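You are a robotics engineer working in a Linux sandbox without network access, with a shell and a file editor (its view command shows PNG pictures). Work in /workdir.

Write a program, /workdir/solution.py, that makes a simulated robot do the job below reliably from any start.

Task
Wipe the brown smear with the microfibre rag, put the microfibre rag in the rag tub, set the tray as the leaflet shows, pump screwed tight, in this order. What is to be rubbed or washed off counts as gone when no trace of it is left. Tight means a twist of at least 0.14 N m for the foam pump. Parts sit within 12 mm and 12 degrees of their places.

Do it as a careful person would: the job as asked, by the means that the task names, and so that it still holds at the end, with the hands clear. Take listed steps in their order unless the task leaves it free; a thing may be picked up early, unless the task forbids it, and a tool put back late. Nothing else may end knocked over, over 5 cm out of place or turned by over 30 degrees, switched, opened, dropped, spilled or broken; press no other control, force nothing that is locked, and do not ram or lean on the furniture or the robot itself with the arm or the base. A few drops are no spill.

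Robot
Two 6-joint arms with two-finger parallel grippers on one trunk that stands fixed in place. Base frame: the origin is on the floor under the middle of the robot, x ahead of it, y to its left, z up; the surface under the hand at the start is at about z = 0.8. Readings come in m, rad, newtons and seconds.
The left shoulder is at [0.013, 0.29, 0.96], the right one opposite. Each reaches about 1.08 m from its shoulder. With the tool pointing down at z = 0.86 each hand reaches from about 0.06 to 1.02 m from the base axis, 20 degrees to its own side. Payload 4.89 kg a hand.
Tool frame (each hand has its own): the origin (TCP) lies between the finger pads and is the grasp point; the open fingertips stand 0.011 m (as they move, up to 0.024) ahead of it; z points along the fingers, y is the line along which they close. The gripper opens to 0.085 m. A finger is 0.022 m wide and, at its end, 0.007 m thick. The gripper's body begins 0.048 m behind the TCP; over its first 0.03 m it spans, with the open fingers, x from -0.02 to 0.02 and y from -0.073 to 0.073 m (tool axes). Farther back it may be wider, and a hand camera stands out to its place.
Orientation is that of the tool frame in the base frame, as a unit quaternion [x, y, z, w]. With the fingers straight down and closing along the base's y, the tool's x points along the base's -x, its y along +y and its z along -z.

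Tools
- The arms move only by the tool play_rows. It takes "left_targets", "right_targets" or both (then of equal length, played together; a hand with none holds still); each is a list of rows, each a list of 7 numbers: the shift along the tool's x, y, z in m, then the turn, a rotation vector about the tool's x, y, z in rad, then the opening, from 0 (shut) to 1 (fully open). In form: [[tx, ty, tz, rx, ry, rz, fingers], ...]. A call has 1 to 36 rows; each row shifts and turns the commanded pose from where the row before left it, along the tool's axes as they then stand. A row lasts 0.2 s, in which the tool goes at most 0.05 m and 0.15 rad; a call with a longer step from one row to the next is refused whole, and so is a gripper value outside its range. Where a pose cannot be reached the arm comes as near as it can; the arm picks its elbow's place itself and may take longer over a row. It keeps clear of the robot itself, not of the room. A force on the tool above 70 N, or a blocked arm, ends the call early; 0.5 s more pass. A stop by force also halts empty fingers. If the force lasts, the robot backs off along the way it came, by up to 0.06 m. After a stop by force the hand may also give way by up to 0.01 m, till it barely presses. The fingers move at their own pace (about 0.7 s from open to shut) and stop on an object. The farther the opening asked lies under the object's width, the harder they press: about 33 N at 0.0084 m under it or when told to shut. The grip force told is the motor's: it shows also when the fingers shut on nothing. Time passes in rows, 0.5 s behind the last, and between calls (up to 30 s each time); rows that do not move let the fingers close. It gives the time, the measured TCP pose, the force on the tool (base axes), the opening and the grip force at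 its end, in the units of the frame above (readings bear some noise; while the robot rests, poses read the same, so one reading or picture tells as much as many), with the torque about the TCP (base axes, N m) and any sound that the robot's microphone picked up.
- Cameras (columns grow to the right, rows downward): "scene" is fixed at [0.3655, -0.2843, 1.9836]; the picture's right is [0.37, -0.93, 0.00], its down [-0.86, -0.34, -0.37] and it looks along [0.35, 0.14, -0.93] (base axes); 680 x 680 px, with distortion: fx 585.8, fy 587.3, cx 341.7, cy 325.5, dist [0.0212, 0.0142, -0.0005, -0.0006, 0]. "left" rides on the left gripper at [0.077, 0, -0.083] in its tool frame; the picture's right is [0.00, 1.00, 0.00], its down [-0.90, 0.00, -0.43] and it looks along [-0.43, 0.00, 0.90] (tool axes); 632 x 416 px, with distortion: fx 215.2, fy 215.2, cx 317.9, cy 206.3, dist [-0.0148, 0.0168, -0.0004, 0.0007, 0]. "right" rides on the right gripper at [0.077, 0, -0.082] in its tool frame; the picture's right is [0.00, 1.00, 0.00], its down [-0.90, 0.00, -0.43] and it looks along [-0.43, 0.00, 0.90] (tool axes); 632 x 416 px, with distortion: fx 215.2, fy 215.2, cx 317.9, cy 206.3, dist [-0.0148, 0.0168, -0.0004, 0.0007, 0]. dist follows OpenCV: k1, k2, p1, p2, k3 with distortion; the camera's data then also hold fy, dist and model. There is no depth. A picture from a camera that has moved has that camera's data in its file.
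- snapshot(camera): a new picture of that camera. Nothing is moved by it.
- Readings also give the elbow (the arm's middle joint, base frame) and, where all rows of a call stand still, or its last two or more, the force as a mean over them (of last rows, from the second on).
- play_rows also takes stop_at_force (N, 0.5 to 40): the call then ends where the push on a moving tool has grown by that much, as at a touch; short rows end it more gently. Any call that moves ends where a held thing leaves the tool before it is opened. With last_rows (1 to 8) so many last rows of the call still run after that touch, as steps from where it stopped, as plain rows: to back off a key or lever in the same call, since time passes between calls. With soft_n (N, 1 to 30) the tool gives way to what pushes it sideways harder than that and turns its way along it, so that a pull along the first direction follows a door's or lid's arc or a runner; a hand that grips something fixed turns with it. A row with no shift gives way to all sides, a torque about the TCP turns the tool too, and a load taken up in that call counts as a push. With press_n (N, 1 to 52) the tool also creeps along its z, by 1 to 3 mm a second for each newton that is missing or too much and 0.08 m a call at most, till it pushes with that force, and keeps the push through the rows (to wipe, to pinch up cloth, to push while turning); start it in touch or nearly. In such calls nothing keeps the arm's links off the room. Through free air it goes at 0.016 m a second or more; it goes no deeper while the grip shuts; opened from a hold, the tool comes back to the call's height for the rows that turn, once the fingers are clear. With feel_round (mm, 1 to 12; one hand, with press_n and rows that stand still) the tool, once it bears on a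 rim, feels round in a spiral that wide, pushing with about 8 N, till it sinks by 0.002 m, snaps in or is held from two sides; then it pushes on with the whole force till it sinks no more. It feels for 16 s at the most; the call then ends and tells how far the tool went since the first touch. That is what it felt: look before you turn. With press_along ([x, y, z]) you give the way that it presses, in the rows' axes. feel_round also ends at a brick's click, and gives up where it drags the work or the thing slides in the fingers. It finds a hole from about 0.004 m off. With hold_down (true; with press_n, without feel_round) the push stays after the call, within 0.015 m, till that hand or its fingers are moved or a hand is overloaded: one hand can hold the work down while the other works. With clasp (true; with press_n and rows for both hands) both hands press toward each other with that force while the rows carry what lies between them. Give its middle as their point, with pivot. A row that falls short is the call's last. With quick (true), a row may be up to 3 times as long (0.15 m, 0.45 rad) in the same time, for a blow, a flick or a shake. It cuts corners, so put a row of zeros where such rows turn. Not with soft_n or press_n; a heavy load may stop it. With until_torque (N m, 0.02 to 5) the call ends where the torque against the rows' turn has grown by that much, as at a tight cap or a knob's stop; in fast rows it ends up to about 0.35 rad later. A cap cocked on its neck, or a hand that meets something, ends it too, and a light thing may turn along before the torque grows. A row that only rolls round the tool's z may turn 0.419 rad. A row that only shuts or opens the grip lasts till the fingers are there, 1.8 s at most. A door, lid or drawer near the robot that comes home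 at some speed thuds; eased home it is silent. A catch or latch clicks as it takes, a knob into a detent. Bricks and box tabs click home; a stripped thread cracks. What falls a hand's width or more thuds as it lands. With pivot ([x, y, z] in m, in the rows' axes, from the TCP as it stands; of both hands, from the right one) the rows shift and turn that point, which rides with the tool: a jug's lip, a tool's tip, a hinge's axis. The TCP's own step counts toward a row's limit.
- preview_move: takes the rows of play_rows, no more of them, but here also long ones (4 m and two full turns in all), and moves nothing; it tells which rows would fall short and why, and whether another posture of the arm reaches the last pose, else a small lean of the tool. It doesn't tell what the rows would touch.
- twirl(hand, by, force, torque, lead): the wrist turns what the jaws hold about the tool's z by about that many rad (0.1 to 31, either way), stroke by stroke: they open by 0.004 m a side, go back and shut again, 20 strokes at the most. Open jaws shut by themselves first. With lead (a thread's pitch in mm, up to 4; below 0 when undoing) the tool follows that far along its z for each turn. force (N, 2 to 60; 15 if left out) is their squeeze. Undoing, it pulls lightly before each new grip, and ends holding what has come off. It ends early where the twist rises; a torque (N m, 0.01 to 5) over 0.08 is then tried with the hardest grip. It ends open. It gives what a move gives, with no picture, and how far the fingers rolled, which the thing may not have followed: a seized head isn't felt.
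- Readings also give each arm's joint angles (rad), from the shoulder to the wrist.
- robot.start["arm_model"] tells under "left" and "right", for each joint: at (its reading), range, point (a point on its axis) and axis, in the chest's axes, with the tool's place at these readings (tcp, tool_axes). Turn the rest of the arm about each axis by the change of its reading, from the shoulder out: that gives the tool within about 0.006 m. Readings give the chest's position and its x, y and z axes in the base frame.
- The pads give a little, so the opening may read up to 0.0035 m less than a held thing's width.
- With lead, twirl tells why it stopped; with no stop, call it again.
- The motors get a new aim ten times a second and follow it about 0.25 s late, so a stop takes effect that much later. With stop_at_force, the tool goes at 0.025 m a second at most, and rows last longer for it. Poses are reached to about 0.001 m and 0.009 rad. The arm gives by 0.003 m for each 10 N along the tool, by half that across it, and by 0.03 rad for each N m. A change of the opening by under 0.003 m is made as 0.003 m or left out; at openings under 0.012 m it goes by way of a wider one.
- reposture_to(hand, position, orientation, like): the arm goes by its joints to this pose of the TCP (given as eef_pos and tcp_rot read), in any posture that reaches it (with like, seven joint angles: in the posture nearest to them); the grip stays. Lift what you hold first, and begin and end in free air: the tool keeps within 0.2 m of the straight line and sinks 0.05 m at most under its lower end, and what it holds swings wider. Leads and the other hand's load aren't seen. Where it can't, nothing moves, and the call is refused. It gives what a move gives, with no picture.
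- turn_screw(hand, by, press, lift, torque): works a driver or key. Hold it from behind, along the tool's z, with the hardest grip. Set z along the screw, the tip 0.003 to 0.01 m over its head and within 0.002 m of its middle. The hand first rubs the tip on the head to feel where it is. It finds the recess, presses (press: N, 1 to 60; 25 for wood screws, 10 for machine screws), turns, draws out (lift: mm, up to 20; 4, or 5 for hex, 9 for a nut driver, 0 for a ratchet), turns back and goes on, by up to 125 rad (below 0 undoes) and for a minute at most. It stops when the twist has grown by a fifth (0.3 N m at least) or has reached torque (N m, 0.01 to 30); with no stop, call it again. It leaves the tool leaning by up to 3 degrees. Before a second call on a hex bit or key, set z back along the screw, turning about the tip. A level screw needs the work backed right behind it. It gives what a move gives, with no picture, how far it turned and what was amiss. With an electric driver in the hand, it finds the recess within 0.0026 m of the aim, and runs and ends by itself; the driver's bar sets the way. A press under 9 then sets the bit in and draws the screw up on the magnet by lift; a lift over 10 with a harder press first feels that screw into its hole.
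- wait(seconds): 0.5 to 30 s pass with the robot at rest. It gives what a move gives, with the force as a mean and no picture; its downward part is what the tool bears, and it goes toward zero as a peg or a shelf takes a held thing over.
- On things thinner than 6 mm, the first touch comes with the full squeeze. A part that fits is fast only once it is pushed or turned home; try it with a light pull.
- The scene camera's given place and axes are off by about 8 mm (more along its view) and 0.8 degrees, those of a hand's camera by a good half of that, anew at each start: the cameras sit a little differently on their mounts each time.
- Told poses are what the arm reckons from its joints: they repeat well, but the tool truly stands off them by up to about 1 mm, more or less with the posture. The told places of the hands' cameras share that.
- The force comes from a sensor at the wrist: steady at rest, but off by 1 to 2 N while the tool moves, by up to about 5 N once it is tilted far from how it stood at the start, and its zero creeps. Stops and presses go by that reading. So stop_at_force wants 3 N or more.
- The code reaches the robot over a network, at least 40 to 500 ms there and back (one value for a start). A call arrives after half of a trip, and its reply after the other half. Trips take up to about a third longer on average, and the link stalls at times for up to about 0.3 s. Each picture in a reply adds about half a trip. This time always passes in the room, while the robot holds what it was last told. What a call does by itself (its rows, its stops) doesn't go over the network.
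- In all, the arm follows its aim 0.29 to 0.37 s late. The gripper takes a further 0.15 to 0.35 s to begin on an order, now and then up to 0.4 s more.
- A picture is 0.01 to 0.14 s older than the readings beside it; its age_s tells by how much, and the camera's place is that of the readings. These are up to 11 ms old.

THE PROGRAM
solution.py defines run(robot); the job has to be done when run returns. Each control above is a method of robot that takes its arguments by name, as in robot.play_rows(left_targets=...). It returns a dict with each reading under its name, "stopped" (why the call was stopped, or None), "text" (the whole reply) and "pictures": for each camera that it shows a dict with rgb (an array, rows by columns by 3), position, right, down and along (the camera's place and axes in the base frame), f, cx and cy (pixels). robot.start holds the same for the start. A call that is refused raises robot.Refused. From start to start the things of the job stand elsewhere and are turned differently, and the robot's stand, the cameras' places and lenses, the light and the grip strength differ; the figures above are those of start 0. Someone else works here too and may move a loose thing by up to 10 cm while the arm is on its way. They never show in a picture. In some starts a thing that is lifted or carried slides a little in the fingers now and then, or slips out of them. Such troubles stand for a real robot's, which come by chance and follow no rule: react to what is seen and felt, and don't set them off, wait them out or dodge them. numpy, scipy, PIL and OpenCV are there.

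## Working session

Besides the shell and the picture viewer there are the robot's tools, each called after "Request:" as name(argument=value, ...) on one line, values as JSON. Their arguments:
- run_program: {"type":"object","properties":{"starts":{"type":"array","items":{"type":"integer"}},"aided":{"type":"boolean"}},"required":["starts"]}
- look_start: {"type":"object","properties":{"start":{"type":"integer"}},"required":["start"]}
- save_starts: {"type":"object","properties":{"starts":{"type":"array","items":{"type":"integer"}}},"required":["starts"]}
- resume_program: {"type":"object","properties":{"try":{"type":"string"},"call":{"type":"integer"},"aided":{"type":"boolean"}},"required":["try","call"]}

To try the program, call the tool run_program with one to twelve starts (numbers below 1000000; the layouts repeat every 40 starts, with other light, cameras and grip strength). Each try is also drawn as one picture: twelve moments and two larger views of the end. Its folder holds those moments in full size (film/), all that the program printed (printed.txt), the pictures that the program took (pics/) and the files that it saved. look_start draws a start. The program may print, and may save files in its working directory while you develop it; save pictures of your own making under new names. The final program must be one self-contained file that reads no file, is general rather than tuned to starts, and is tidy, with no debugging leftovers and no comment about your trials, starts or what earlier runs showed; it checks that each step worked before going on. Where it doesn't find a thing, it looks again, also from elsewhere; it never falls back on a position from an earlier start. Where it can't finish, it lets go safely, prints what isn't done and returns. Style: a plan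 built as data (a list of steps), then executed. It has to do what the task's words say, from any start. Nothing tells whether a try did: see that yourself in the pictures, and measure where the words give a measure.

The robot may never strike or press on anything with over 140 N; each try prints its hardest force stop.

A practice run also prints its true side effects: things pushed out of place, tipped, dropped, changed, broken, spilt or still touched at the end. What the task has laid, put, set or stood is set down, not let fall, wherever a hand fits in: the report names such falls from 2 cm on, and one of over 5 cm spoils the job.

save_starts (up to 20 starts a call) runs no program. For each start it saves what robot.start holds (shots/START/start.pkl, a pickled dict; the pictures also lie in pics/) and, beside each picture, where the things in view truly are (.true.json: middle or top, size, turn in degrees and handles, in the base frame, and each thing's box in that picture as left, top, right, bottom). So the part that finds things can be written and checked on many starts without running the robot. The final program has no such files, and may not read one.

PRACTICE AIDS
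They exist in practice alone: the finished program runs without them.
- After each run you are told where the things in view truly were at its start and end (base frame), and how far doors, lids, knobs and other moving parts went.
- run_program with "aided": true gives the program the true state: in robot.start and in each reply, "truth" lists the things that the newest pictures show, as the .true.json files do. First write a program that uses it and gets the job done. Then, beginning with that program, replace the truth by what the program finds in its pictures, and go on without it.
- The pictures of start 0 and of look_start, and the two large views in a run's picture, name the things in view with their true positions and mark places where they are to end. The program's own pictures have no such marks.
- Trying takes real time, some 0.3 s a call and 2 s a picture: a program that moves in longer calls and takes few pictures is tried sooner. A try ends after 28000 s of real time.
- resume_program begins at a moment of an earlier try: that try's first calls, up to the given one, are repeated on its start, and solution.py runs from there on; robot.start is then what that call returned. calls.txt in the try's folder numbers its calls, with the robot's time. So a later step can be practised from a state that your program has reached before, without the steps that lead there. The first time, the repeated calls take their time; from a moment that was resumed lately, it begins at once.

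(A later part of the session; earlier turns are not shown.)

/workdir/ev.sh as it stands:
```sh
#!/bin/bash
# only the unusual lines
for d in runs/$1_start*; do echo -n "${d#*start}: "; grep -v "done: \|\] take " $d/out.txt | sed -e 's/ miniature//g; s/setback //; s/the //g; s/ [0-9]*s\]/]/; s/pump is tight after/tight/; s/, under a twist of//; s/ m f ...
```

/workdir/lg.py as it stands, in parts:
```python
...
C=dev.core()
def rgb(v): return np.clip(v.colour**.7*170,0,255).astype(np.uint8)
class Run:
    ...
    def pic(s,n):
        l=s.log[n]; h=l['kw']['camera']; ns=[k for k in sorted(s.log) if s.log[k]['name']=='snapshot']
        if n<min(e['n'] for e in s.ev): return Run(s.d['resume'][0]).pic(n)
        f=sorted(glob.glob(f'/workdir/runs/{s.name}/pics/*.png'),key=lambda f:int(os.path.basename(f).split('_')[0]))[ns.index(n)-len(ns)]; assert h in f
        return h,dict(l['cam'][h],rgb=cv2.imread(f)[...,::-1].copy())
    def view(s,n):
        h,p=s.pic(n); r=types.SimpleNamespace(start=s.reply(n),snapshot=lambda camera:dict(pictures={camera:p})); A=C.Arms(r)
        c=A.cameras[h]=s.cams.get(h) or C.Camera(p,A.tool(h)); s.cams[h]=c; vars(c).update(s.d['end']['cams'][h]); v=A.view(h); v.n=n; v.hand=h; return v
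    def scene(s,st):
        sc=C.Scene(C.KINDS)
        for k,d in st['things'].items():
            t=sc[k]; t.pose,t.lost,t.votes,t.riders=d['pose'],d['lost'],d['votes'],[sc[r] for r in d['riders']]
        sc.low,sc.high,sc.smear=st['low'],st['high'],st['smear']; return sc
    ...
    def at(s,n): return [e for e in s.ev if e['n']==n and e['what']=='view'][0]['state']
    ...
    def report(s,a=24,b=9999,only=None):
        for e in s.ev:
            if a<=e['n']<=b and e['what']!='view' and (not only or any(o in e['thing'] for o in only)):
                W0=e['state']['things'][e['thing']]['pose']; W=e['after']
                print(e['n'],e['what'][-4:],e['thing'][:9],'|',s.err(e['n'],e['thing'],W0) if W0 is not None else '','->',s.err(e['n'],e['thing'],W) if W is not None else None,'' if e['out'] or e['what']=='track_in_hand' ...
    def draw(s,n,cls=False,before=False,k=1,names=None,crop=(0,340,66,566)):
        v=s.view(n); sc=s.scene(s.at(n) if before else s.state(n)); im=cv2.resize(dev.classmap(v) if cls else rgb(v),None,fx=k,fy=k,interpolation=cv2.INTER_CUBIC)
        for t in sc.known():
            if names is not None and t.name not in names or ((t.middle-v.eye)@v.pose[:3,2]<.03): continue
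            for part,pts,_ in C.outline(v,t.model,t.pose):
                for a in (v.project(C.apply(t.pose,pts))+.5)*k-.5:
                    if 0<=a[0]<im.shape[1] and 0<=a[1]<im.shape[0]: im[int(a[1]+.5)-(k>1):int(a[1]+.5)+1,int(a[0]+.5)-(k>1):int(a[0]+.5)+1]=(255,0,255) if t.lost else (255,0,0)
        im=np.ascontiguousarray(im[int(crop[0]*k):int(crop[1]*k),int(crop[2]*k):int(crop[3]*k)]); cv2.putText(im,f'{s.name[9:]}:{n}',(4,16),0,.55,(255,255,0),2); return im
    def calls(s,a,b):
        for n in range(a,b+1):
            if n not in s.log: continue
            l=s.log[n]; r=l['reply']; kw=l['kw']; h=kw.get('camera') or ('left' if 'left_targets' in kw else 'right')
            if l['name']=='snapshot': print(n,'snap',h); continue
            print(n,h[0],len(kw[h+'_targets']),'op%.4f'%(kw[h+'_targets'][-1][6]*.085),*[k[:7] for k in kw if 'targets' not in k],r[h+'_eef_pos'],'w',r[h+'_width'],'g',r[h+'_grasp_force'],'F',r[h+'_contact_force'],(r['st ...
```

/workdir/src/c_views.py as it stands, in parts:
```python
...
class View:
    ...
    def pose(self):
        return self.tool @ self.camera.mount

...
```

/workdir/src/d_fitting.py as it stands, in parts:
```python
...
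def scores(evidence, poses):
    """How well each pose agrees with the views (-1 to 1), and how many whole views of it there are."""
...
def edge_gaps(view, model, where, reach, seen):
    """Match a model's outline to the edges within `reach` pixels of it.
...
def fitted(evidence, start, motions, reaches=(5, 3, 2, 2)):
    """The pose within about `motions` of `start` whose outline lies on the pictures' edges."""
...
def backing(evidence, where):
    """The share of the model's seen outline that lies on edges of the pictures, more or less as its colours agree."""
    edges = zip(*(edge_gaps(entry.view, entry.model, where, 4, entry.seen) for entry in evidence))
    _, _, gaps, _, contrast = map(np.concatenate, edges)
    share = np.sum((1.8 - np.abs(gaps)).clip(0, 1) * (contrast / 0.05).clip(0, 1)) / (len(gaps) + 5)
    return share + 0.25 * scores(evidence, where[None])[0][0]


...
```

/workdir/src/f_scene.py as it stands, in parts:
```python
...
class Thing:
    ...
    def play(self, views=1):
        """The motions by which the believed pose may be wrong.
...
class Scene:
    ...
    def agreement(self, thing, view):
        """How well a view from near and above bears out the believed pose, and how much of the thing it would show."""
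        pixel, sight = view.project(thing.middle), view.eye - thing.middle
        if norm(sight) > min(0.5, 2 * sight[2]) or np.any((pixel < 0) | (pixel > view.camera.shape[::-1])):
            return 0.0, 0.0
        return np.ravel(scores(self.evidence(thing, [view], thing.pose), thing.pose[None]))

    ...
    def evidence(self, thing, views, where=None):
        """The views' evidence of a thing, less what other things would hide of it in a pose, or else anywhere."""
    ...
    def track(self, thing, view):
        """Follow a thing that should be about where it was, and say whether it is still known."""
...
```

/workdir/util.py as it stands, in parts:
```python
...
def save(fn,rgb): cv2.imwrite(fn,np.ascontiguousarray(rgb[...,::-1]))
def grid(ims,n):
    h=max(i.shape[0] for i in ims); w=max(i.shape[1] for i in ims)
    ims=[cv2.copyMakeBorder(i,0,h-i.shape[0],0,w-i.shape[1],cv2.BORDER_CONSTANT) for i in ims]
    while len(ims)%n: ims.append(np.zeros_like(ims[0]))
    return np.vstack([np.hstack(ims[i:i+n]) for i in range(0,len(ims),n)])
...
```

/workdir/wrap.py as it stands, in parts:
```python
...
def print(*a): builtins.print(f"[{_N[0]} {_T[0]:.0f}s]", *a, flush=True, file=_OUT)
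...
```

Request:
run_program(starts=[1052,1061,1062,1042,1057,1046,1043,1066], aided=true)

```text
start 1052: the program ran to its end; ended at 957 s after 427 calls; force stops 0; side effects: none; picture: runs/028_start1052/film.png
truly, at the start (base frame, m): microfibre rag middle [0.632, -0.044, 0.807], its own corners [[0.528, -0.004, 0.805], [0.524, -0.016, 0.808], [0.721, 0.012, 0.807], [0.726, 0.014, 0.805]], 53% lying open; brown smear middle [0.578, 0.235, 0.8], turned -90.0 degrees; tub top [0.61, 0.461, 0.804], turned -119.0 degrees; guest tray middle [0.636, -0.044, 0.812], turned -91.0 degrees; foam wash bottle middle [0.65, -0.387, 0.862], turned -172.0 degrees; miniature block middle [0.453, -0.318, 0.812], turned 78.0 degrees; body lotion miniature middle [0.957, -0.354, 0.841], turned -127.0 degrees; mouth rinse miniature middle [0.862, -0.436, 0.841], turned -89.0 degrees; face gel miniature middle [0.388, -0.451, 0.841], turned 54.0 degrees; tooth glass middle [0.701, 0.214, 0.843], turned -3.0 degrees; glass cover middle [0.583, 0.203, 0.808], turned -132.0 degrees; tooth glass middle [0.896, 0.255, 0.843], turned 163.0 degrees; glass cover middle [0.81, 0.307, 0.808], turned -69.0 degrees; china dish middle [0.648, -0.526, 0.808], turned -118.0 degrees; guest soap middle [0.614, -0.264, 0.811], turned -148.0 degrees; foam pump middle [0.792, -0.252, 0.893], turned 27.0 degrees
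truly, at the end (base frame, m): microfibre rag middle [0.605, 0.453, 0.815], its own corners [[0.597, 0.419, 0.805], [0.607, 0.41, 0.805], [0.547, 0.442, 0.806], [0.562, 0.438, 0.805]], 28% lying open; tub top [0.61, 0.461, 0.804], turned -119.0 degrees; guest tray middle [0.637, -0.044, 0.812], turned -91.0 degrees; foam wash bottle middle [0.72, -0.046, 0.866], turned -91.0 degrees; miniature block middle [0.557, -0.043, 0.816], turned 89.0 degrees; body lotion miniature middle [0.558, -0.003, 0.85], turned -94.0 degrees; mouth rinse miniature middle [0.558, -0.043, 0.85], turned -92.0 degrees; face gel miniature middle [0.557, -0.083, 0.85], turned -90.0 degrees; tooth glass middle [0.653, -0.134, 0.847], turned -48.0 degrees; glass cover middle [0.658, 0.044, 0.884], turned -144.0 degrees; tooth glass middle [0.658, 0.045, 0.847], turned 144.0 degrees; glass cover middle [0.652, -0.134, 0.884], turned -99.0 degrees; china dish middle [0.637, -0.044, 0.812], turned -91.0 degrees; guest soap middle [0.637, -0.045, 0.819], turned -91.0 degrees; foam pump middle [0.713, -0.046, 0.904], turned -90.0 degrees

start 1061: the program ran to its end; ended at 794 s after 333 calls; force stops 0; side effects: none; picture: runs/028_start1061/film.png
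truly, at the start (base frame, m): microfibre rag middle [0.659, -0.11, 0.807], its own corners [[0.553, -0.074, 0.805], [0.55, -0.087, 0.808], [0.745, -0.051, 0.807], [0.75, -0.049, 0.805]], 53% lying open; brown smear middle [0.578, 0.185, 0.8], turned -90.0 degrees; tub top [0.552, 0.368, 0.804], turned -124.0 degrees; guest tray middle [0.663, -0.11, 0.812], turned -89.0 degrees; foam wash bottle middle [0.789, -0.526, 0.862], turned -12.0 degrees; miniature block middle [0.59, -0.417, 0.812], turned -62.0 degrees; body lotion miniature middle [0.674, -0.305, 0.841], turned -48.0 degrees; mouth rinse miniature middle [0.682, -0.396, 0.841], turned -161.0 degrees; face gel miniature middle [0.562, -0.317, 0.841], turned 178.0 degrees; tooth glass middle [0.729, 0.117, 0.843], turned -40.0 degrees; glass cover middle [0.852, 0.166, 0.808], turned -73.0 degrees; tooth glass middle [0.765, 0.259, 0.843], turned 57.0 degrees; glass cover middle [0.539, 0.141, 0.808], turned -137.0 degrees; china dish middle [0.568, -0.58, 0.808], turned 161.0 degrees; guest soap middle [0.371, -0.436, 0.811], turned -176.0 degrees; foam pump middle [0.807, -0.328, 0.819], turned 135.0 degrees
truly, at the end (base frame, m): microfibre rag middle [0.552, 0.362, 0.816], its own corners [[0.543, 0.31, 0.806], [0.556, 0.307, 0.805], [0.476, 0.372, 0.807], [0.477, 0.371, 0.805]], 32% lying open; tub top [0.555, 0.37, 0.804], turned -126.0 degrees; guest tray middle [0.663, -0.11, 0.812], turned -89.0 degrees; foam wash bottle middle [0.747, -0.109, 0.866], turned -91.0 degrees; miniature block middle [0.584, -0.111, 0.816], turned -89.0 degrees; body lotion miniature middle [0.585, -0.07, 0.85], turned -90.0 degrees; mouth rinse miniature middle [0.585, -0.11, 0.85], turned -87.0 degrees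; face gel miniature middle [0.585, -0.151, 0.85], turned -89.0 degrees; tooth glass middle [0.679, -0.021, 0.847], turned -57.0 degrees; glass cover middle [0.682, -0.2, 0.884], turned -92.0 degrees; tooth glass middle [0.683, -0.199, 0.847], turned 32.0 degrees; glass cover middle [0.679, -0.022, 0.884], turned -156.0 degrees; china dish middle [0.663, -0.111, 0.812], turned -89.0 degrees; guest soap middle [0.663, -0.111, 0.819], turned -88.0 degrees; foam pump middle [0.739, -0.109, 0.904], turned -90.0 degrees; rag tub middle [0.555, 0.37, 0.822], turned -126.0 degrees

start 1062: the program ran to its end; ended at 1083 s after 478 calls; force stops 0; side effects: none; picture: runs/028_start1062/film.png
truly, at the start (base frame, m): microfibre rag middle [0.699, -0.033, 0.807], its own corners [[0.59, -0.007, 0.805], [0.588, -0.019, 0.808], [0.78, 0.034, 0.807], [0.784, 0.037, 0.805]], 53% lying open; brown smear middle [0.678, 0.235, 0.8], turned -90.0 degrees; tub top [0.655, 0.451, 0.804], turned -78.0 degrees; guest tray middle [0.703, -0.032, 0.812], turned -84.0 degrees; foam wash bottle middle [0.838, -0.454, 0.862], turned -27.0 degrees; miniature block middle [0.437, -0.219, 0.812], turned -49.0 degrees; body lotion miniature middle [0.747, -0.405, 0.841], turned -20.0 degrees; mouth rinse miniature middle [0.777, -0.543, 0.841], turned 10.0 degrees; face gel miniature middle [0.603, -0.256, 0.841], turned -36.0 degrees; tooth glass middle [0.832, 0.27, 0.843], turned -125.0 degrees; glass cover middle [0.653, 0.212, 0.808], turned -17.0 degrees; tooth glass middle [0.652, 0.299, 0.843], turned -62.0 degrees; glass cover middle [0.914, 0.267, 0.808], turned 180.0 degrees; china dish middle [1.009, -0.427, 0.808], turned 96.0 degrees; guest soap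 middle [0.561, -0.371, 0.811], turned -143.0 degrees; foam pump middle [0.81, -0.318, 0.835], turned 46.0 degrees
truly, at the end (base frame, m): microfibre rag middle [0.66, 0.446, 0.815], its own corners [[0.7, 0.409, 0.805], [0.705, 0.428, 0.805], [0.628, 0.378, 0.805], [0.635, 0.379, 0.805]], 33% lying open; tub top [0.655, 0.451, 0.804], turned -78.0 degrees; guest tray middle [0.703, -0.034, 0.812], turned -84.0 degrees; foam wash bottle middle [0.789, -0.026, 0.866], turned -84.0 degrees; miniature block middle [0.625, -0.043, 0.816], turned -84.0 degrees; body lotion miniature middle [0.621, -0.003, 0.85], turned -85.0 degrees; mouth rinse miniature middle [0.626, -0.043, 0.85], turned -84.0 degrees; face gel miniature middle [0.63, -0.084, 0.85], turned -85.0 degrees; tooth glass middle [0.73, -0.12, 0.847], turned -162.0 degrees; glass cover middle [0.731, -0.121, 0.884], turned -44.0 degrees; tooth glass middle [0.711, 0.056, 0.847], turned -92.0 degrees; glass cover middle [0.71, 0.057, 0.884], turned 161.0 degrees; china dish middle [0.703, -0.034, 0.812], turned 96.0 degrees; guest soap middle [0.704, -0.034, 0.819], turned -83.0 degrees; foam pump middle [0.781, -0.026, 0.904], turned -85.0 degrees

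start 1042: the program ran to its end; ended at 895 s after 423 calls; force stops 0; side effects: none; picture: runs/028_start1042/film.png
truly, at the start (base frame, m): microfibre rag middle [0.609, -0.137, 0.807], its own corners [[0.506, -0.094, 0.805], [0.502, -0.106, 0.808], [0.7, -0.083, 0.807], [0.704, -0.082, 0.805]], 54% lying open; brown smear middle [0.628, 0.185, 0.8], turned -90.0 degrees; tub top [0.65, 0.436, 0.804], turned -58.0 degrees; guest tray middle [0.613, -0.137, 0.812], turned -93.0 degrees; foam wash bottle middle [0.828, -0.518, 0.862], turned -109.0 degrees; miniature block middle [0.529, -0.404, 0.812], turned 138.0 degrees; body lotion miniature middle [0.679, -0.619, 0.841], turned 40.0 degrees; mouth rinse miniature middle [0.897, -0.574, 0.841], turned -127.0 degrees; face gel miniature middle [0.446, -0.502, 0.841], turned -28.0 degrees; tooth glass middle [0.863, 0.17, 0.843], turned -21.0 degrees; glass cover middle [0.642, 0.154, 0.808], turned 104.0 degrees; tooth glass middle [0.847, 0.282, 0.843], turned -173.0 degrees; glass cover middle [0.7, 0.243, 0.808], turned -5.0 degrees; china dish middle [0.74, -0.493, 0.808], turned 93.0 degrees; guest soap middle [0.888, -0.422, 0.811], turned -54.0 degrees; foam pump middle [0.758, -0.493, 0.819], turned -25.0 degrees
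truly, at the end (base frame, m): microfibre rag middle [0.65, 0.441, 0.817], its own corners [[0.613, 0.458, 0.805], [0.609, 0.44, 0.805], [0.652, 0.514, 0.807], [0.655, 0.515, 0.805]], 31% lying open; tub top [0.65, 0.436, 0.804], turned -58.0 degrees; guest tray middle [0.613, -0.137, 0.812], turned -93.0 degrees; foam wash bottle middle [0.695, -0.142, 0.866], turned -93.0 degrees; miniature block middle [0.535, -0.134, 0.816], turned 87.0 degrees; body lotion miniature middle [0.537, -0.094, 0.85], turned -86.0 degrees; mouth rinse miniature middle [0.536, -0.134, 0.85], turned -95.0 degrees; face gel miniature middle [0.534, -0.174, 0.85], turned -90.0 degrees; tooth glass middle [0.629, -0.229, 0.847], turned -51.0 degrees; glass cover middle [0.635, -0.049, 0.884], turned 86.0 degrees; tooth glass middle [0.636, -0.049, 0.847], turned 163.0 degrees; glass cover middle [0.629, -0.229, 0.884], turned -46.0 degrees; china dish middle [0.613, -0.138, 0.812], turned 87.0 degrees; guest soap middle [0.613, -0.139, 0.819], turned -94.0 degrees; foam pump middle [0.688, -0.142, 0.904], turned -92.0 degrees

start 1057: the program ran to its end; ended at 623 s after 295 calls; force stops 0; side effects: none; picture: runs/028_start1057/film.png
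truly, at the start (base frame, m): microfibre rag middle [0.612, -0.152, 0.807], its own corners [[0.51, -0.106, 0.805], [0.506, -0.118, 0.808], [0.704, -0.101, 0.807], [0.709, -0.099, 0.805]], 53% lying open; brown smear middle [0.578, 0.135, 0.8], turned -90.0 degrees; tub top [0.74, 0.361, 0.804], turned -56.0 degrees; guest tray middle [0.616, -0.152, 0.812], turned -94.0 degrees; foam wash bottle middle [0.739, -0.483, 0.862], turned -147.0 degrees; miniature block middle [0.648, -0.574, 0.812], turned -169.0 degrees; body lotion miniature middle [0.828, -0.411, 0.841], turned 74.0 degrees; mouth rinse miniature middle [0.585, -0.42, 0.841], turned -165.0 degrees; face gel miniature middle [0.413, -0.486, 0.841], turned 73.0 degrees; tooth glass middle [0.823, 0.192, 0.843], turned -89.0 degrees; glass cover middle [0.615, 0.123, 0.808], turned -83.0 degrees; tooth glass middle [0.876, 0.1, 0.843], turned -92.0 degrees; glass cover middle [0.756, 0.098, 0.808], turned 57.0 degrees; china dish middle [0.489, -0.471, 0.808], turned -62.0 degrees; guest soap middle [0.849, -0.558, 0.811], turned -144.0 degrees; foam pump middle [0.694, -0.367, 0.83], turned 81.0 degrees
truly, at the end (base frame, m): microfibre rag middle [0.742, 0.37, 0.812], its own corners [[0.688, 0.385, 0.805], [0.675, 0.362, 0.805], [0.769, 0.46, 0.805], [0.744, 0.416, 0.805]], 43% lying open; tub top [0.74, 0.361, 0.804], turned -56.0 degrees; guest tray middle [0.616, -0.152, 0.812], turned -94.0 degrees; foam wash bottle middle [0.703, -0.159, 0.866], turned -94.0 degrees; miniature block middle [0.539, -0.145, 0.816], turned -94.0 degrees; body lotion miniature middle [0.542, -0.104, 0.85], turned -93.0 degrees; mouth rinse miniature middle [0.539, -0.145, 0.85], turned -95.0 degrees; face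 gel miniature middle [0.535, -0.185, 0.85], turned -93.0 degrees; tooth glass middle [0.641, -0.065, 0.847], turned -109.0 degrees; glass cover middle [0.64, -0.065, 0.884], turned -122.0 degrees; tooth glass middle [0.627, -0.242, 0.847], turned -114.0 degrees; glass cover middle [0.627, -0.243, 0.884], turned 28.0 degrees; china dish middle [0.617, -0.153, 0.812], turned 88.0 degrees; guest soap middle [0.616, -0.154, 0.819], turned -92.0 degrees; foam pump middle [0.7, -0.167, 0.91], turned -17.0 degrees; pump stand middle [0.711, -0.376, 0.851], turned -103.0 degrees

start 1046: the program ran to its end; ended at 803 s after 364 calls; force stops 0; side effects: none; picture: runs/028_start1046/film.png
truly, at the start (base frame, m): microfibre rag middle [0.806, -0.016, 0.807], its own corners [[0.696, 0.009, 0.805], [0.695, -0.003, 0.808], [0.886, 0.052, 0.807], [0.89, 0.055, 0.805]], 54% lying open; brown smear middle [0.728, 0.285, 0.8], turned -90.0 degrees; tub top [0.826, 0.439, 0.804], turned -95.0 degrees; guest tray middle [0.81, -0.016, 0.812], turned -83.0 degrees; foam wash bottle middle [0.556, -0.281, 0.862], turned -28.0 degrees; miniature block middle [0.712, -0.501, 0.812], turned -170.0 degrees; body lotion miniature middle [1.084, -0.3, 0.841], turned -23.0 degrees; mouth rinse miniature middle [0.69, -0.236, 0.841], turned -77.0 degrees; face gel miniature middle [0.825, -0.239, 0.841], turned -70.0 degrees; tooth glass middle [0.934, 0.262, 0.843], turned -96.0 degrees; glass cover middle [0.856, 0.214, 0.808], turned -97.0 degrees; tooth glass middle [1.016, 0.389, 0.843], turned 23.0 degrees; glass cover middle [0.754, 0.25, 0.808], turned 56.0 degrees; china dish middle [0.834, -0.524, 0.808], turned 100.0 degrees; guest soap middle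 [0.972, -0.396, 0.811], turned -163.0 degrees; foam pump middle [0.748, -0.34, 0.811], turned -43.0 degrees
truly, at the end (base frame, m): microfibre rag middle [0.826, 0.421, 0.812], its own corners [[0.826, 0.375, 0.808], [0.845, 0.368, 0.811], [0.742, 0.401, 0.807], [0.739, 0.402, 0.805]], 39% lying open; tub top [0.831, 0.438, 0.804], turned -100.0 degrees; guest tray middle [0.81, -0.016, 0.812], turned -83.0 degrees; foam wash bottle middle [0.894, -0.005, 0.866], turned -83.0 degrees; miniature block middle [0.731, -0.023, 0.816], turned -83.0 degrees; body lotion miniature middle [0.726, 0.017, 0.85], turned -83.0 degrees; mouth rinse miniature middle [0.732, -0.024, 0.85], turned -84.0 degrees; face gel miniature middle [0.736, -0.063, 0.85], turned -85.0 degrees; tooth glass middle [0.837, -0.103, 0.847], turned -134.0 degrees; glass cover middle [0.837, -0.102, 0.884], turned -123.0 degrees; tooth glass middle [0.816, 0.075, 0.847], turned -7.0 degrees; glass cover middle [0.815, 0.075, 0.884], turned 48.0 degrees; china dish middle [0.809, -0.016, 0.812], turned 97.0 degrees; guest soap middle [0.81, -0.016, 0.819], turned -83.0 degrees; foam pump middle [0.887, -0.006, 0.904], turned -80.0 degrees

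start 1043: the program ran to its end; ended at 796 s after 364 calls; force stops 0; side effects: none; picture: runs/028_start1043/film.png
truly, at the start (base frame, m): microfibre rag middle [0.631, 0.087, 0.807], its own corners [[0.536, 0.146, 0.805], [0.53, 0.135, 0.808], [0.729, 0.125, 0.807], [0.733, 0.126, 0.805]], 53% lying open; brown smear middle [0.678, 0.285, 0.8], turned -90.0 degrees; tub top [0.724, 0.477, 0.804], turned -89.0 degrees; guest tray middle [0.635, 0.086, 0.812], turned -102.0 degrees; foam wash bottle middle [0.7, -0.457, 0.862], turned -80.0 degrees; miniature block middle [0.614, -0.232, 0.812], turned 7.0 degrees; body lotion miniature middle [0.774, -0.169, 0.841], turned 100.0 degrees; mouth rinse miniature middle [0.684, -0.368, 0.841], turned -101.0 degrees; face gel miniature middle [0.967, -0.333, 0.841], turned -12.0 degrees; tooth glass middle [1.037, 0.301, 0.843], turned 113.0 degrees; glass cover middle [0.813, 0.324, 0.808], turned 8.0 degrees; tooth glass middle [0.909, 0.321, 0.843], turned -77.0 degrees; glass cover middle [0.878, 0.129, 0.808], turned -83.0 degrees; china dish middle [0.468, -0.346, 0.808], turned 116.0 degrees; guest soap middle [0.9, -0.443, 0.811], turned -115.0 degrees; foam pump middle [0.799, -0.322, 0.817], turned 176.0 degrees
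truly, at the end (base frame, m): microfibre rag middle [0.726, 0.472, 0.817], its own corners [[0.726, 0.427, 0.805], [0.751, 0.428, 0.805], [0.679, 0.426, 0.807], [0.684, 0.424, 0.805]], 28% lying open; tub top [0.723, 0.482, 0.804], turned -90.0 degrees; guest tray middle [0.632, 0.084, 0.812], turned -102.0 degrees; foam wash bottle middle [0.716, 0.067, 0.866], turned -101.0 degrees; miniature block middle [0.554, 0.101, 0.816], turned 78.0 degrees; body lotion miniature middle [0.563, 0.14, 0.85], turned -102.0 degrees; mouth rinse miniature middle [0.555, 0.1, 0.85], turned -103.0 degrees; face gel miniature middle [0.546, 0.063, 0.85], turned -101.0 degrees; tooth glass middle [0.632, -0.007, 0.847], turned 87.0 degrees; glass cover middle [0.632, -0.008, 0.884], turned -25.0 degrees; tooth glass middle [0.668, 0.167, 0.847], turned -102.0 degrees; glass cover middle [0.668, 0.167, 0.884], turned -82.0 degrees; china dish middle [0.632, 0.084, 0.812], turned 79.0 degrees; guest soap middle [0.634, 0.082, 0.819], turned -101.0 degrees; foam pump middle [0.708, 0.069, 0.904], turned -101.0 degrees

start 1066: the program ran to its end; ended at 815 s after 361 calls; force stops 0; side effects: none; picture: runs/028_start1066/film.png
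truly, at the start (base frame, m): microfibre rag middle [0.754, -0.026, 0.807], its own corners [[0.652, 0.022, 0.805], [0.648, 0.01, 0.808], [0.846, 0.025, 0.807], [0.851, 0.026, 0.805]], 53% lying open; brown smear middle [0.678, 0.235, 0.8], turned -90.0 degrees; tub top [0.712, 0.468, 0.804], turned -63.0 degrees; guest tray middle [0.758, -0.026, 0.812], turned -95.0 degrees; foam wash bottle middle [0.544, -0.493, 0.862], turned -54.0 degrees; miniature block middle [0.613, -0.38, 0.812], turned -26.0 degrees; body lotion miniature middle [0.972, -0.312, 0.841], turned 78.0 degrees; mouth rinse miniature middle [0.932, -0.364, 0.841], turned 53.0 degrees; face gel miniature middle [0.844, -0.459, 0.841], turned -170.0 degrees; tooth glass middle [0.921, 0.38, 0.843], turned -53.0 degrees; glass cover middle [0.792, 0.233, 0.808], turned -93.0 degrees; tooth glass middle [0.891, 0.278, 0.843], turned -70.0 degrees; glass cover middle [0.684, 0.235, 0.808], turned -71.0 degrees; china dish middle [0.802, -0.388, 0.808], turned 18.0 degrees; guest soap middle [0.707, -0.522, 0.811], turned -159.0 degrees; foam pump middle [0.77, -0.329, 0.813], turned 10.0 degrees
truly, at the end (base frame, m): microfibre rag middle [0.706, 0.477, 0.816], its own corners [[0.678, 0.501, 0.805], [0.62, 0.496, 0.807], [0.719, 0.543, 0.805], [0.713, 0.537, 0.805]], 34% lying open; tub top [0.712, 0.468, 0.804], turned -63.0 degrees; guest tray middle [0.758, -0.026, 0.812], turned -95.0 degrees; foam wash bottle middle [0.843, -0.034, 0.866], turned -95.0 degrees; miniature block middle [0.679, -0.021, 0.816], turned 85.0 degrees; body lotion miniature middle [0.683, 0.019, 0.85], turned -96.0 degrees; mouth rinse miniature middle [0.68, -0.021, 0.85], turned -96.0 degrees; face gel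 miniature middle [0.676, -0.061, 0.85], turned -95.0 degrees; tooth glass middle [0.783, 0.062, 0.847], turned -76.0 degrees; glass cover middle [0.768, -0.116, 0.884], turned -142.0 degrees; tooth glass middle [0.768, -0.115, 0.847], turned -97.0 degrees; glass cover middle [0.783, 0.061, 0.884], turned -97.0 degrees; china dish middle [0.759, -0.027, 0.812], turned 86.0 degrees; guest soap middle [0.758, -0.028, 0.819], turned -93.0 degrees; foam pump middle [0.835, -0.033, 0.904], turned -95.0 degrees
```

```bash
cd /workdir; ./ev.sh 028
```

```text
1042: [44] (find things): pump is nowhere to be seen;[223] tight 9.5 rad 0.39 N m;[293] (put right cover in its place): right glass is not where it was;[423] real 1190 cpu 121;

1043: [32] (clear smear): right cover was not gripped: fingers stand 0.0544 m apart;[34] right cover is 0.056;[204] tight 9.5 rad 0.47 N m;[364] real 1119 cpu 78;

1046: [181] tight 9.5 rad 0.26 N m;[309] (put orange in its place): no free way for right hand;[309] (put orange in its place): no free way for right hand;[322] orange has caught 0.014;[364] real 1071 cpu 72;

1052: [165] tight 9.5 rad 0.71 N m;[191] STOPPED stopped in row 4 (right hand): held thing left tool; commanded pose is now measured one;[191] (put soap in its place): soap has slipped out of fingers;[193] soap is 0.053;[285] left cover has caught 0.007;[291] left cover has caught 0.009;[297] left cover has caught 0.010;[298] (put left cover in its place): left cover will not go down into its place;[314] (put left cover in its place): left glass is not where it was;[427] real 1217 cpu 82;

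1057: [106] pump has caught 0.014;[114] (screw pump tight): bottle is not where it was;[115] (screw pump tight): bottle is not where it was;[116] (screw pump tight): bottle is not where it was;[117] (screw pump tight): bottle is not where it was;[295] NOT DONE ['screw pump tight'] real 944 cpu 73;

1061: [173] tight 9.5 rad 0.26 N m;[333] real 1066 cpu 74;

1062: [123] pump has caught 0.007;[125] pump has caught 0.007;[127] pump has caught 0.007;[129] pump has caught 0.007;[131] pump has caught 0.007;[133] pump has caught 0.007;[135] pump has caught 0.007;[137] pump has caught 0.007;[139] pump has caught 0.007;[144] (put pump in bottle): bottle is not where it was;[153] pump is 0.138;[184] bottle is 0.020;[268] tight 9.5 rad 0.45 N m;[307] (put right glass in its place): right glass was not gripped: fingers stand 0.0451 m apart;[308] right glass is 0.079;[314] STOPPED stopped in row 3 (left hand): held thing left tool; commanded pose is now measured one;[314] (put right glass in its place): right glass has slipped out of fingers;[423] STOPPED stopped

1066: [45] (clear smear): left cover was not gripped: fingers stand 0.0544 m apart;[46] left cover is 0.082;[185] tight 9.5 rad 0.28 N m;[361] real 1140 cpu 74;
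```

```bash
cd /workdir && export OMP_NUM_THREADS=1; sed -n 1,200p runs/028_start1057/out.txt | awk -F'[][ ]' '$2>=70 && $2<=125'; python - <<'E'
from lg import *
R=Run('028_start1057'); R.calls(100,118); R.report(78,125,['pump','bottle'])
ns=[n for n in sorted(R.log) if 101<=n<=114 and R.log[n]['name']=='snapshot']; print(ns)
save('v/a.png',grid([R.draw(n,names=['pump','bottle'],k=1.3) for n in ns[-4:]],2))
E
```

```text
[73 192s] take bottle right cost 0.05 w 0.054 tilt 0 roll -1.6 to the tray
[85 212s] done: stand the bottle on the tray
[93 231s] take pump right cost 3.37 w 0.0366 tilt 25 roll 0.2 to the bottle
[106 265s] the pump has caught 0.014 m above its place
[111 272s] done: put the pump in the bottle
[114 281s] setback (screw the pump tight): the bottle is not where it was
[115 281s] setback (screw the pump tight): the bottle is not where it was
[116 281s] setback (screw the pump tight): the bottle is not where it was
[117 281s] setback (screw the pump tight): the bottle is not where it was
100 r 18 op0.0246 [0.7069, -0.169, 1.0608] w 0.0369 g 31.5 F [-1.0, -1.0, -2.3] 
101 snap right
102 l 15 op0.0500 [0.6451, -0.1516, 1.1402] w 0.0499 g 0.1 F [-1.4, 1.8, -0.4] 
103 snap left
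104 l 15 op0.0500 [0.3294, 0.2496, 1.1186] w 0.0499 g 0.0 F [0.0, -0.4, 0.1] 
105 r 3 op0.0246 [0.7062, -0.1696, 1.0433] w 0.0369 g 31.8 F [-1.2, -1.1, -1.7] 
106 r 30 op0.0246 stop_at [0.7063, -0.171, 0.945] w 0.0369 g 31.6 F [-0.9, -0.6, -0.7] stopped in row 26 (right hand): the force on the tool changed by as mu
107 r 3 op0.0246 [0.7083, -0.1703, 0.9499] w 0.0369 g 31.6 F [-1.2, -0.8, -2.5] 
108 r 17 op0.0246 stop_at [0.7081, -0.1703, 0.9358] w 0.0369 g 31.4 F [-0.6, -0.7, -1.3] stopped in row 10 (right hand): the force on the tool changed by as mu
109 r 1 op0.0629 [0.7081, -0.1703, 0.9358] w 0.0632 g 0.0 F [-0.7, -0.5, -1.5] 
110 r 4 op0.0629 [0.7451, -0.2403, 0.9655] w 0.0632 g 0.0 F [-1.3, 0.2, -2.1] 
111 snap right
112 r 12 op0.0629 [0.361, -0.4208, 1.121] w 0.0632 g 0.0 F [0.5, 0.2, -0.4] 
113 l 20 op0.0800 [0.7461, -0.0935, 0.8976] w 0.0801 g 0.1 F [-0.9, -2.1, -1.0] 
114 snap left
115 snap left
116 snap left
117 snap left
118 l 20 op0.0800 [0.5928, -0.1589, 0.9467] w 0.0801 g 0.0 F [-1.2, 1.7, -0.1] 
78 hand bottle | -0.7,0.2,0.9 1d -> -0.9,-0.3,0.9 1d 
80 hand bottle | 0.7,-0.4,0.7 1d -> 0.7,-0.5,0.7 1d 
85 rack bottle | -0.7,0.1,0.5 1d -> -0.6,0.2,0.5 1d 
87 rack pump | -0.6,-1.8,-1.2 171d lean95/96 -> -0.6,-1.8,-1.2 171d lean95/96 LOST
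91 rack pump | -0.6,-1.8,-1.2 171d lean95/96 -> -0.6,-1.8,-1.2 171d lean95/96 LOST
91 cate pump | -0.6,-1.8,-1.2 171d lean95/96 -> -0.3,-1.0,0.6 170d lean95/96 
93 rack pump | -0.3,-1.0,0.6 170d lean95/96 -> 0.2,-0.7,0.8 170d lean95/96 
98 hand pump | 0.7,-0.3,0.4 170d lean95/96 -> -1.2,0.1,1.2 170d lean95/96 
104 hand pump | 0.3,-1.1,1.4 0d -> -0.1,-1.0,2.2 3d 
104 rack bottle | -0.6,0.2,0.5 1d -> -0.9,0.2,0.5 1d 
104 rack bottle | -0.9,0.2,0.5 1d -> -1.3,-0.5,0.5 1d 
111 rack pump | -1.9,-0.0,-2.5 3d -> -1.1,0.7,-2.5 5d 
114 rack bottle | -2.3,-0.5,0.5 1d -> -2.3,-0.5,0.5 1d LOST
115 rack bottle | -2.3,-0.5,0.5 1d -> -2.3,-0.5,0.5 1d LOST
116 rack bottle | -2.3,-0.5,0.5 1d -> -2.3,-0.5,0.5 1d LOST
117 rack bottle | -2.3,-0.5,0.5 1d -> -2.3,-0.5,0.5 1d LOST
122 rack bottle | -2.3,-0.5,0.5 1d -> -0.1,-3.1,0.5 1d 
125 cate bottle | -0.1,-3.1,0.5 1d -> -0.4,-1.5,0.5 1d 
[101, 103, 111, 114]
```

View /workdir/v/a.png

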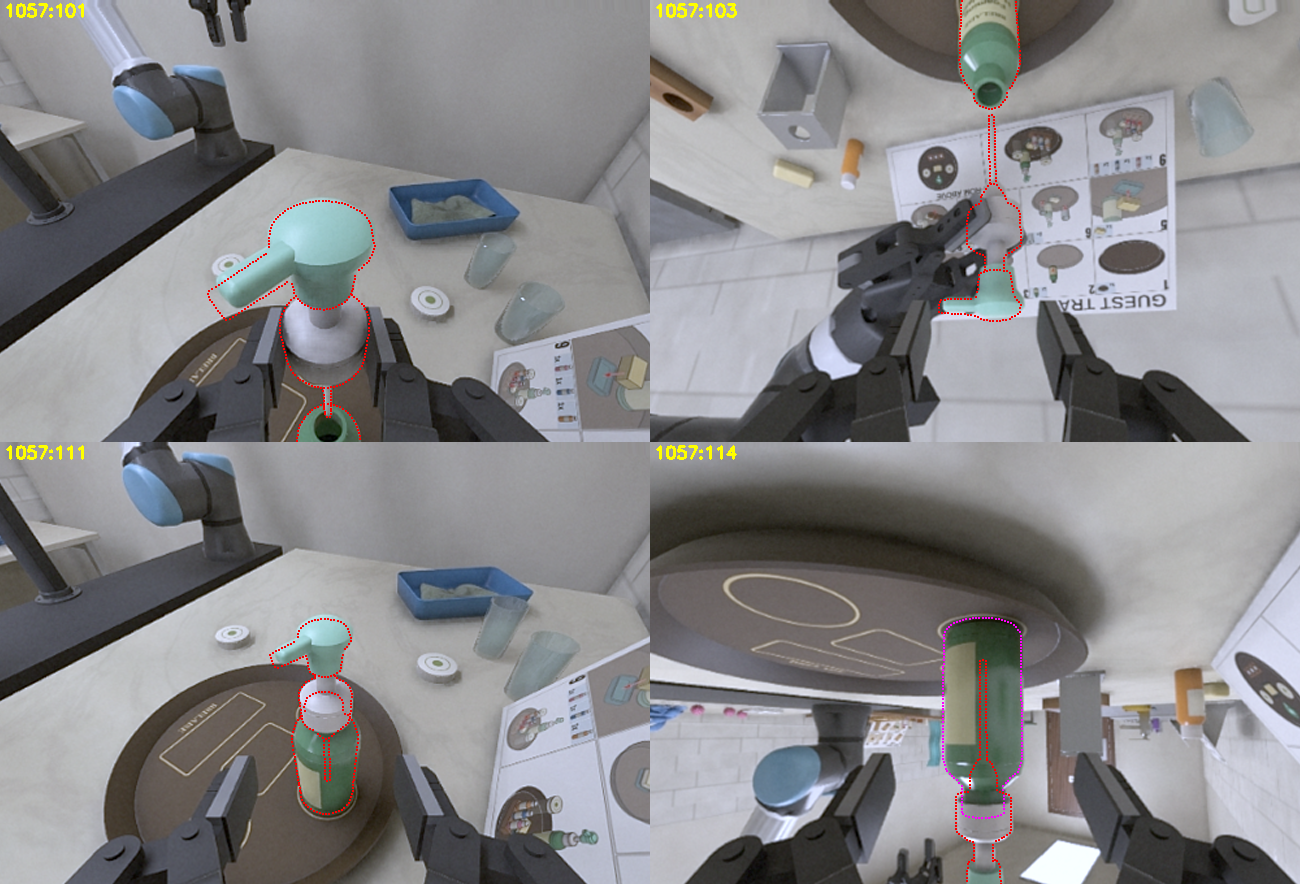

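```bash
cd /workdir && export OMP_NUM_THREADS=1; python - <<'E'
from lg import *
R=Run('028_start1057'); v=R.view(114); sc=R.scene(R.at(114)); t=sc['bottle']; print(t.lost)
ev=sc.evidence(t,[v],t.pose); print(C.scores(ev,t.pose[None]),C.backing(ev,t.pose),v.grain,v.camera.counter_colour)
W=C.fitted(ev,t.pose,t.play(),t.reaches); print((W-t.pose)[:3,3],C.backing(ev,W))
e=C.edge_gaps(v,t.model,t.pose,4,ev[0].seen); print(len(e[2]),np.round(e[2],1),np.round(e[4],2))
print(sc.agreement(t,v), sc.track(t,v))
save('v/a.png',grid([R.draw(114,names=['bottle'],cls=True,k=1.3),cv2.resize((ev[0].seen[:340,66:566,None]*rgb(v)[:340,66:566]),None,fx=1.3,fy=1.3)],2))
E
```

```text
False
(array([0.7147]), array([0.6381])) 0.17868524241629968 0.023694692 [147.4641 138.2741 110.322 ]
[0. 0. 0.] 0.17868524241629968
0 [] []
(0.0, 0.0) False
```

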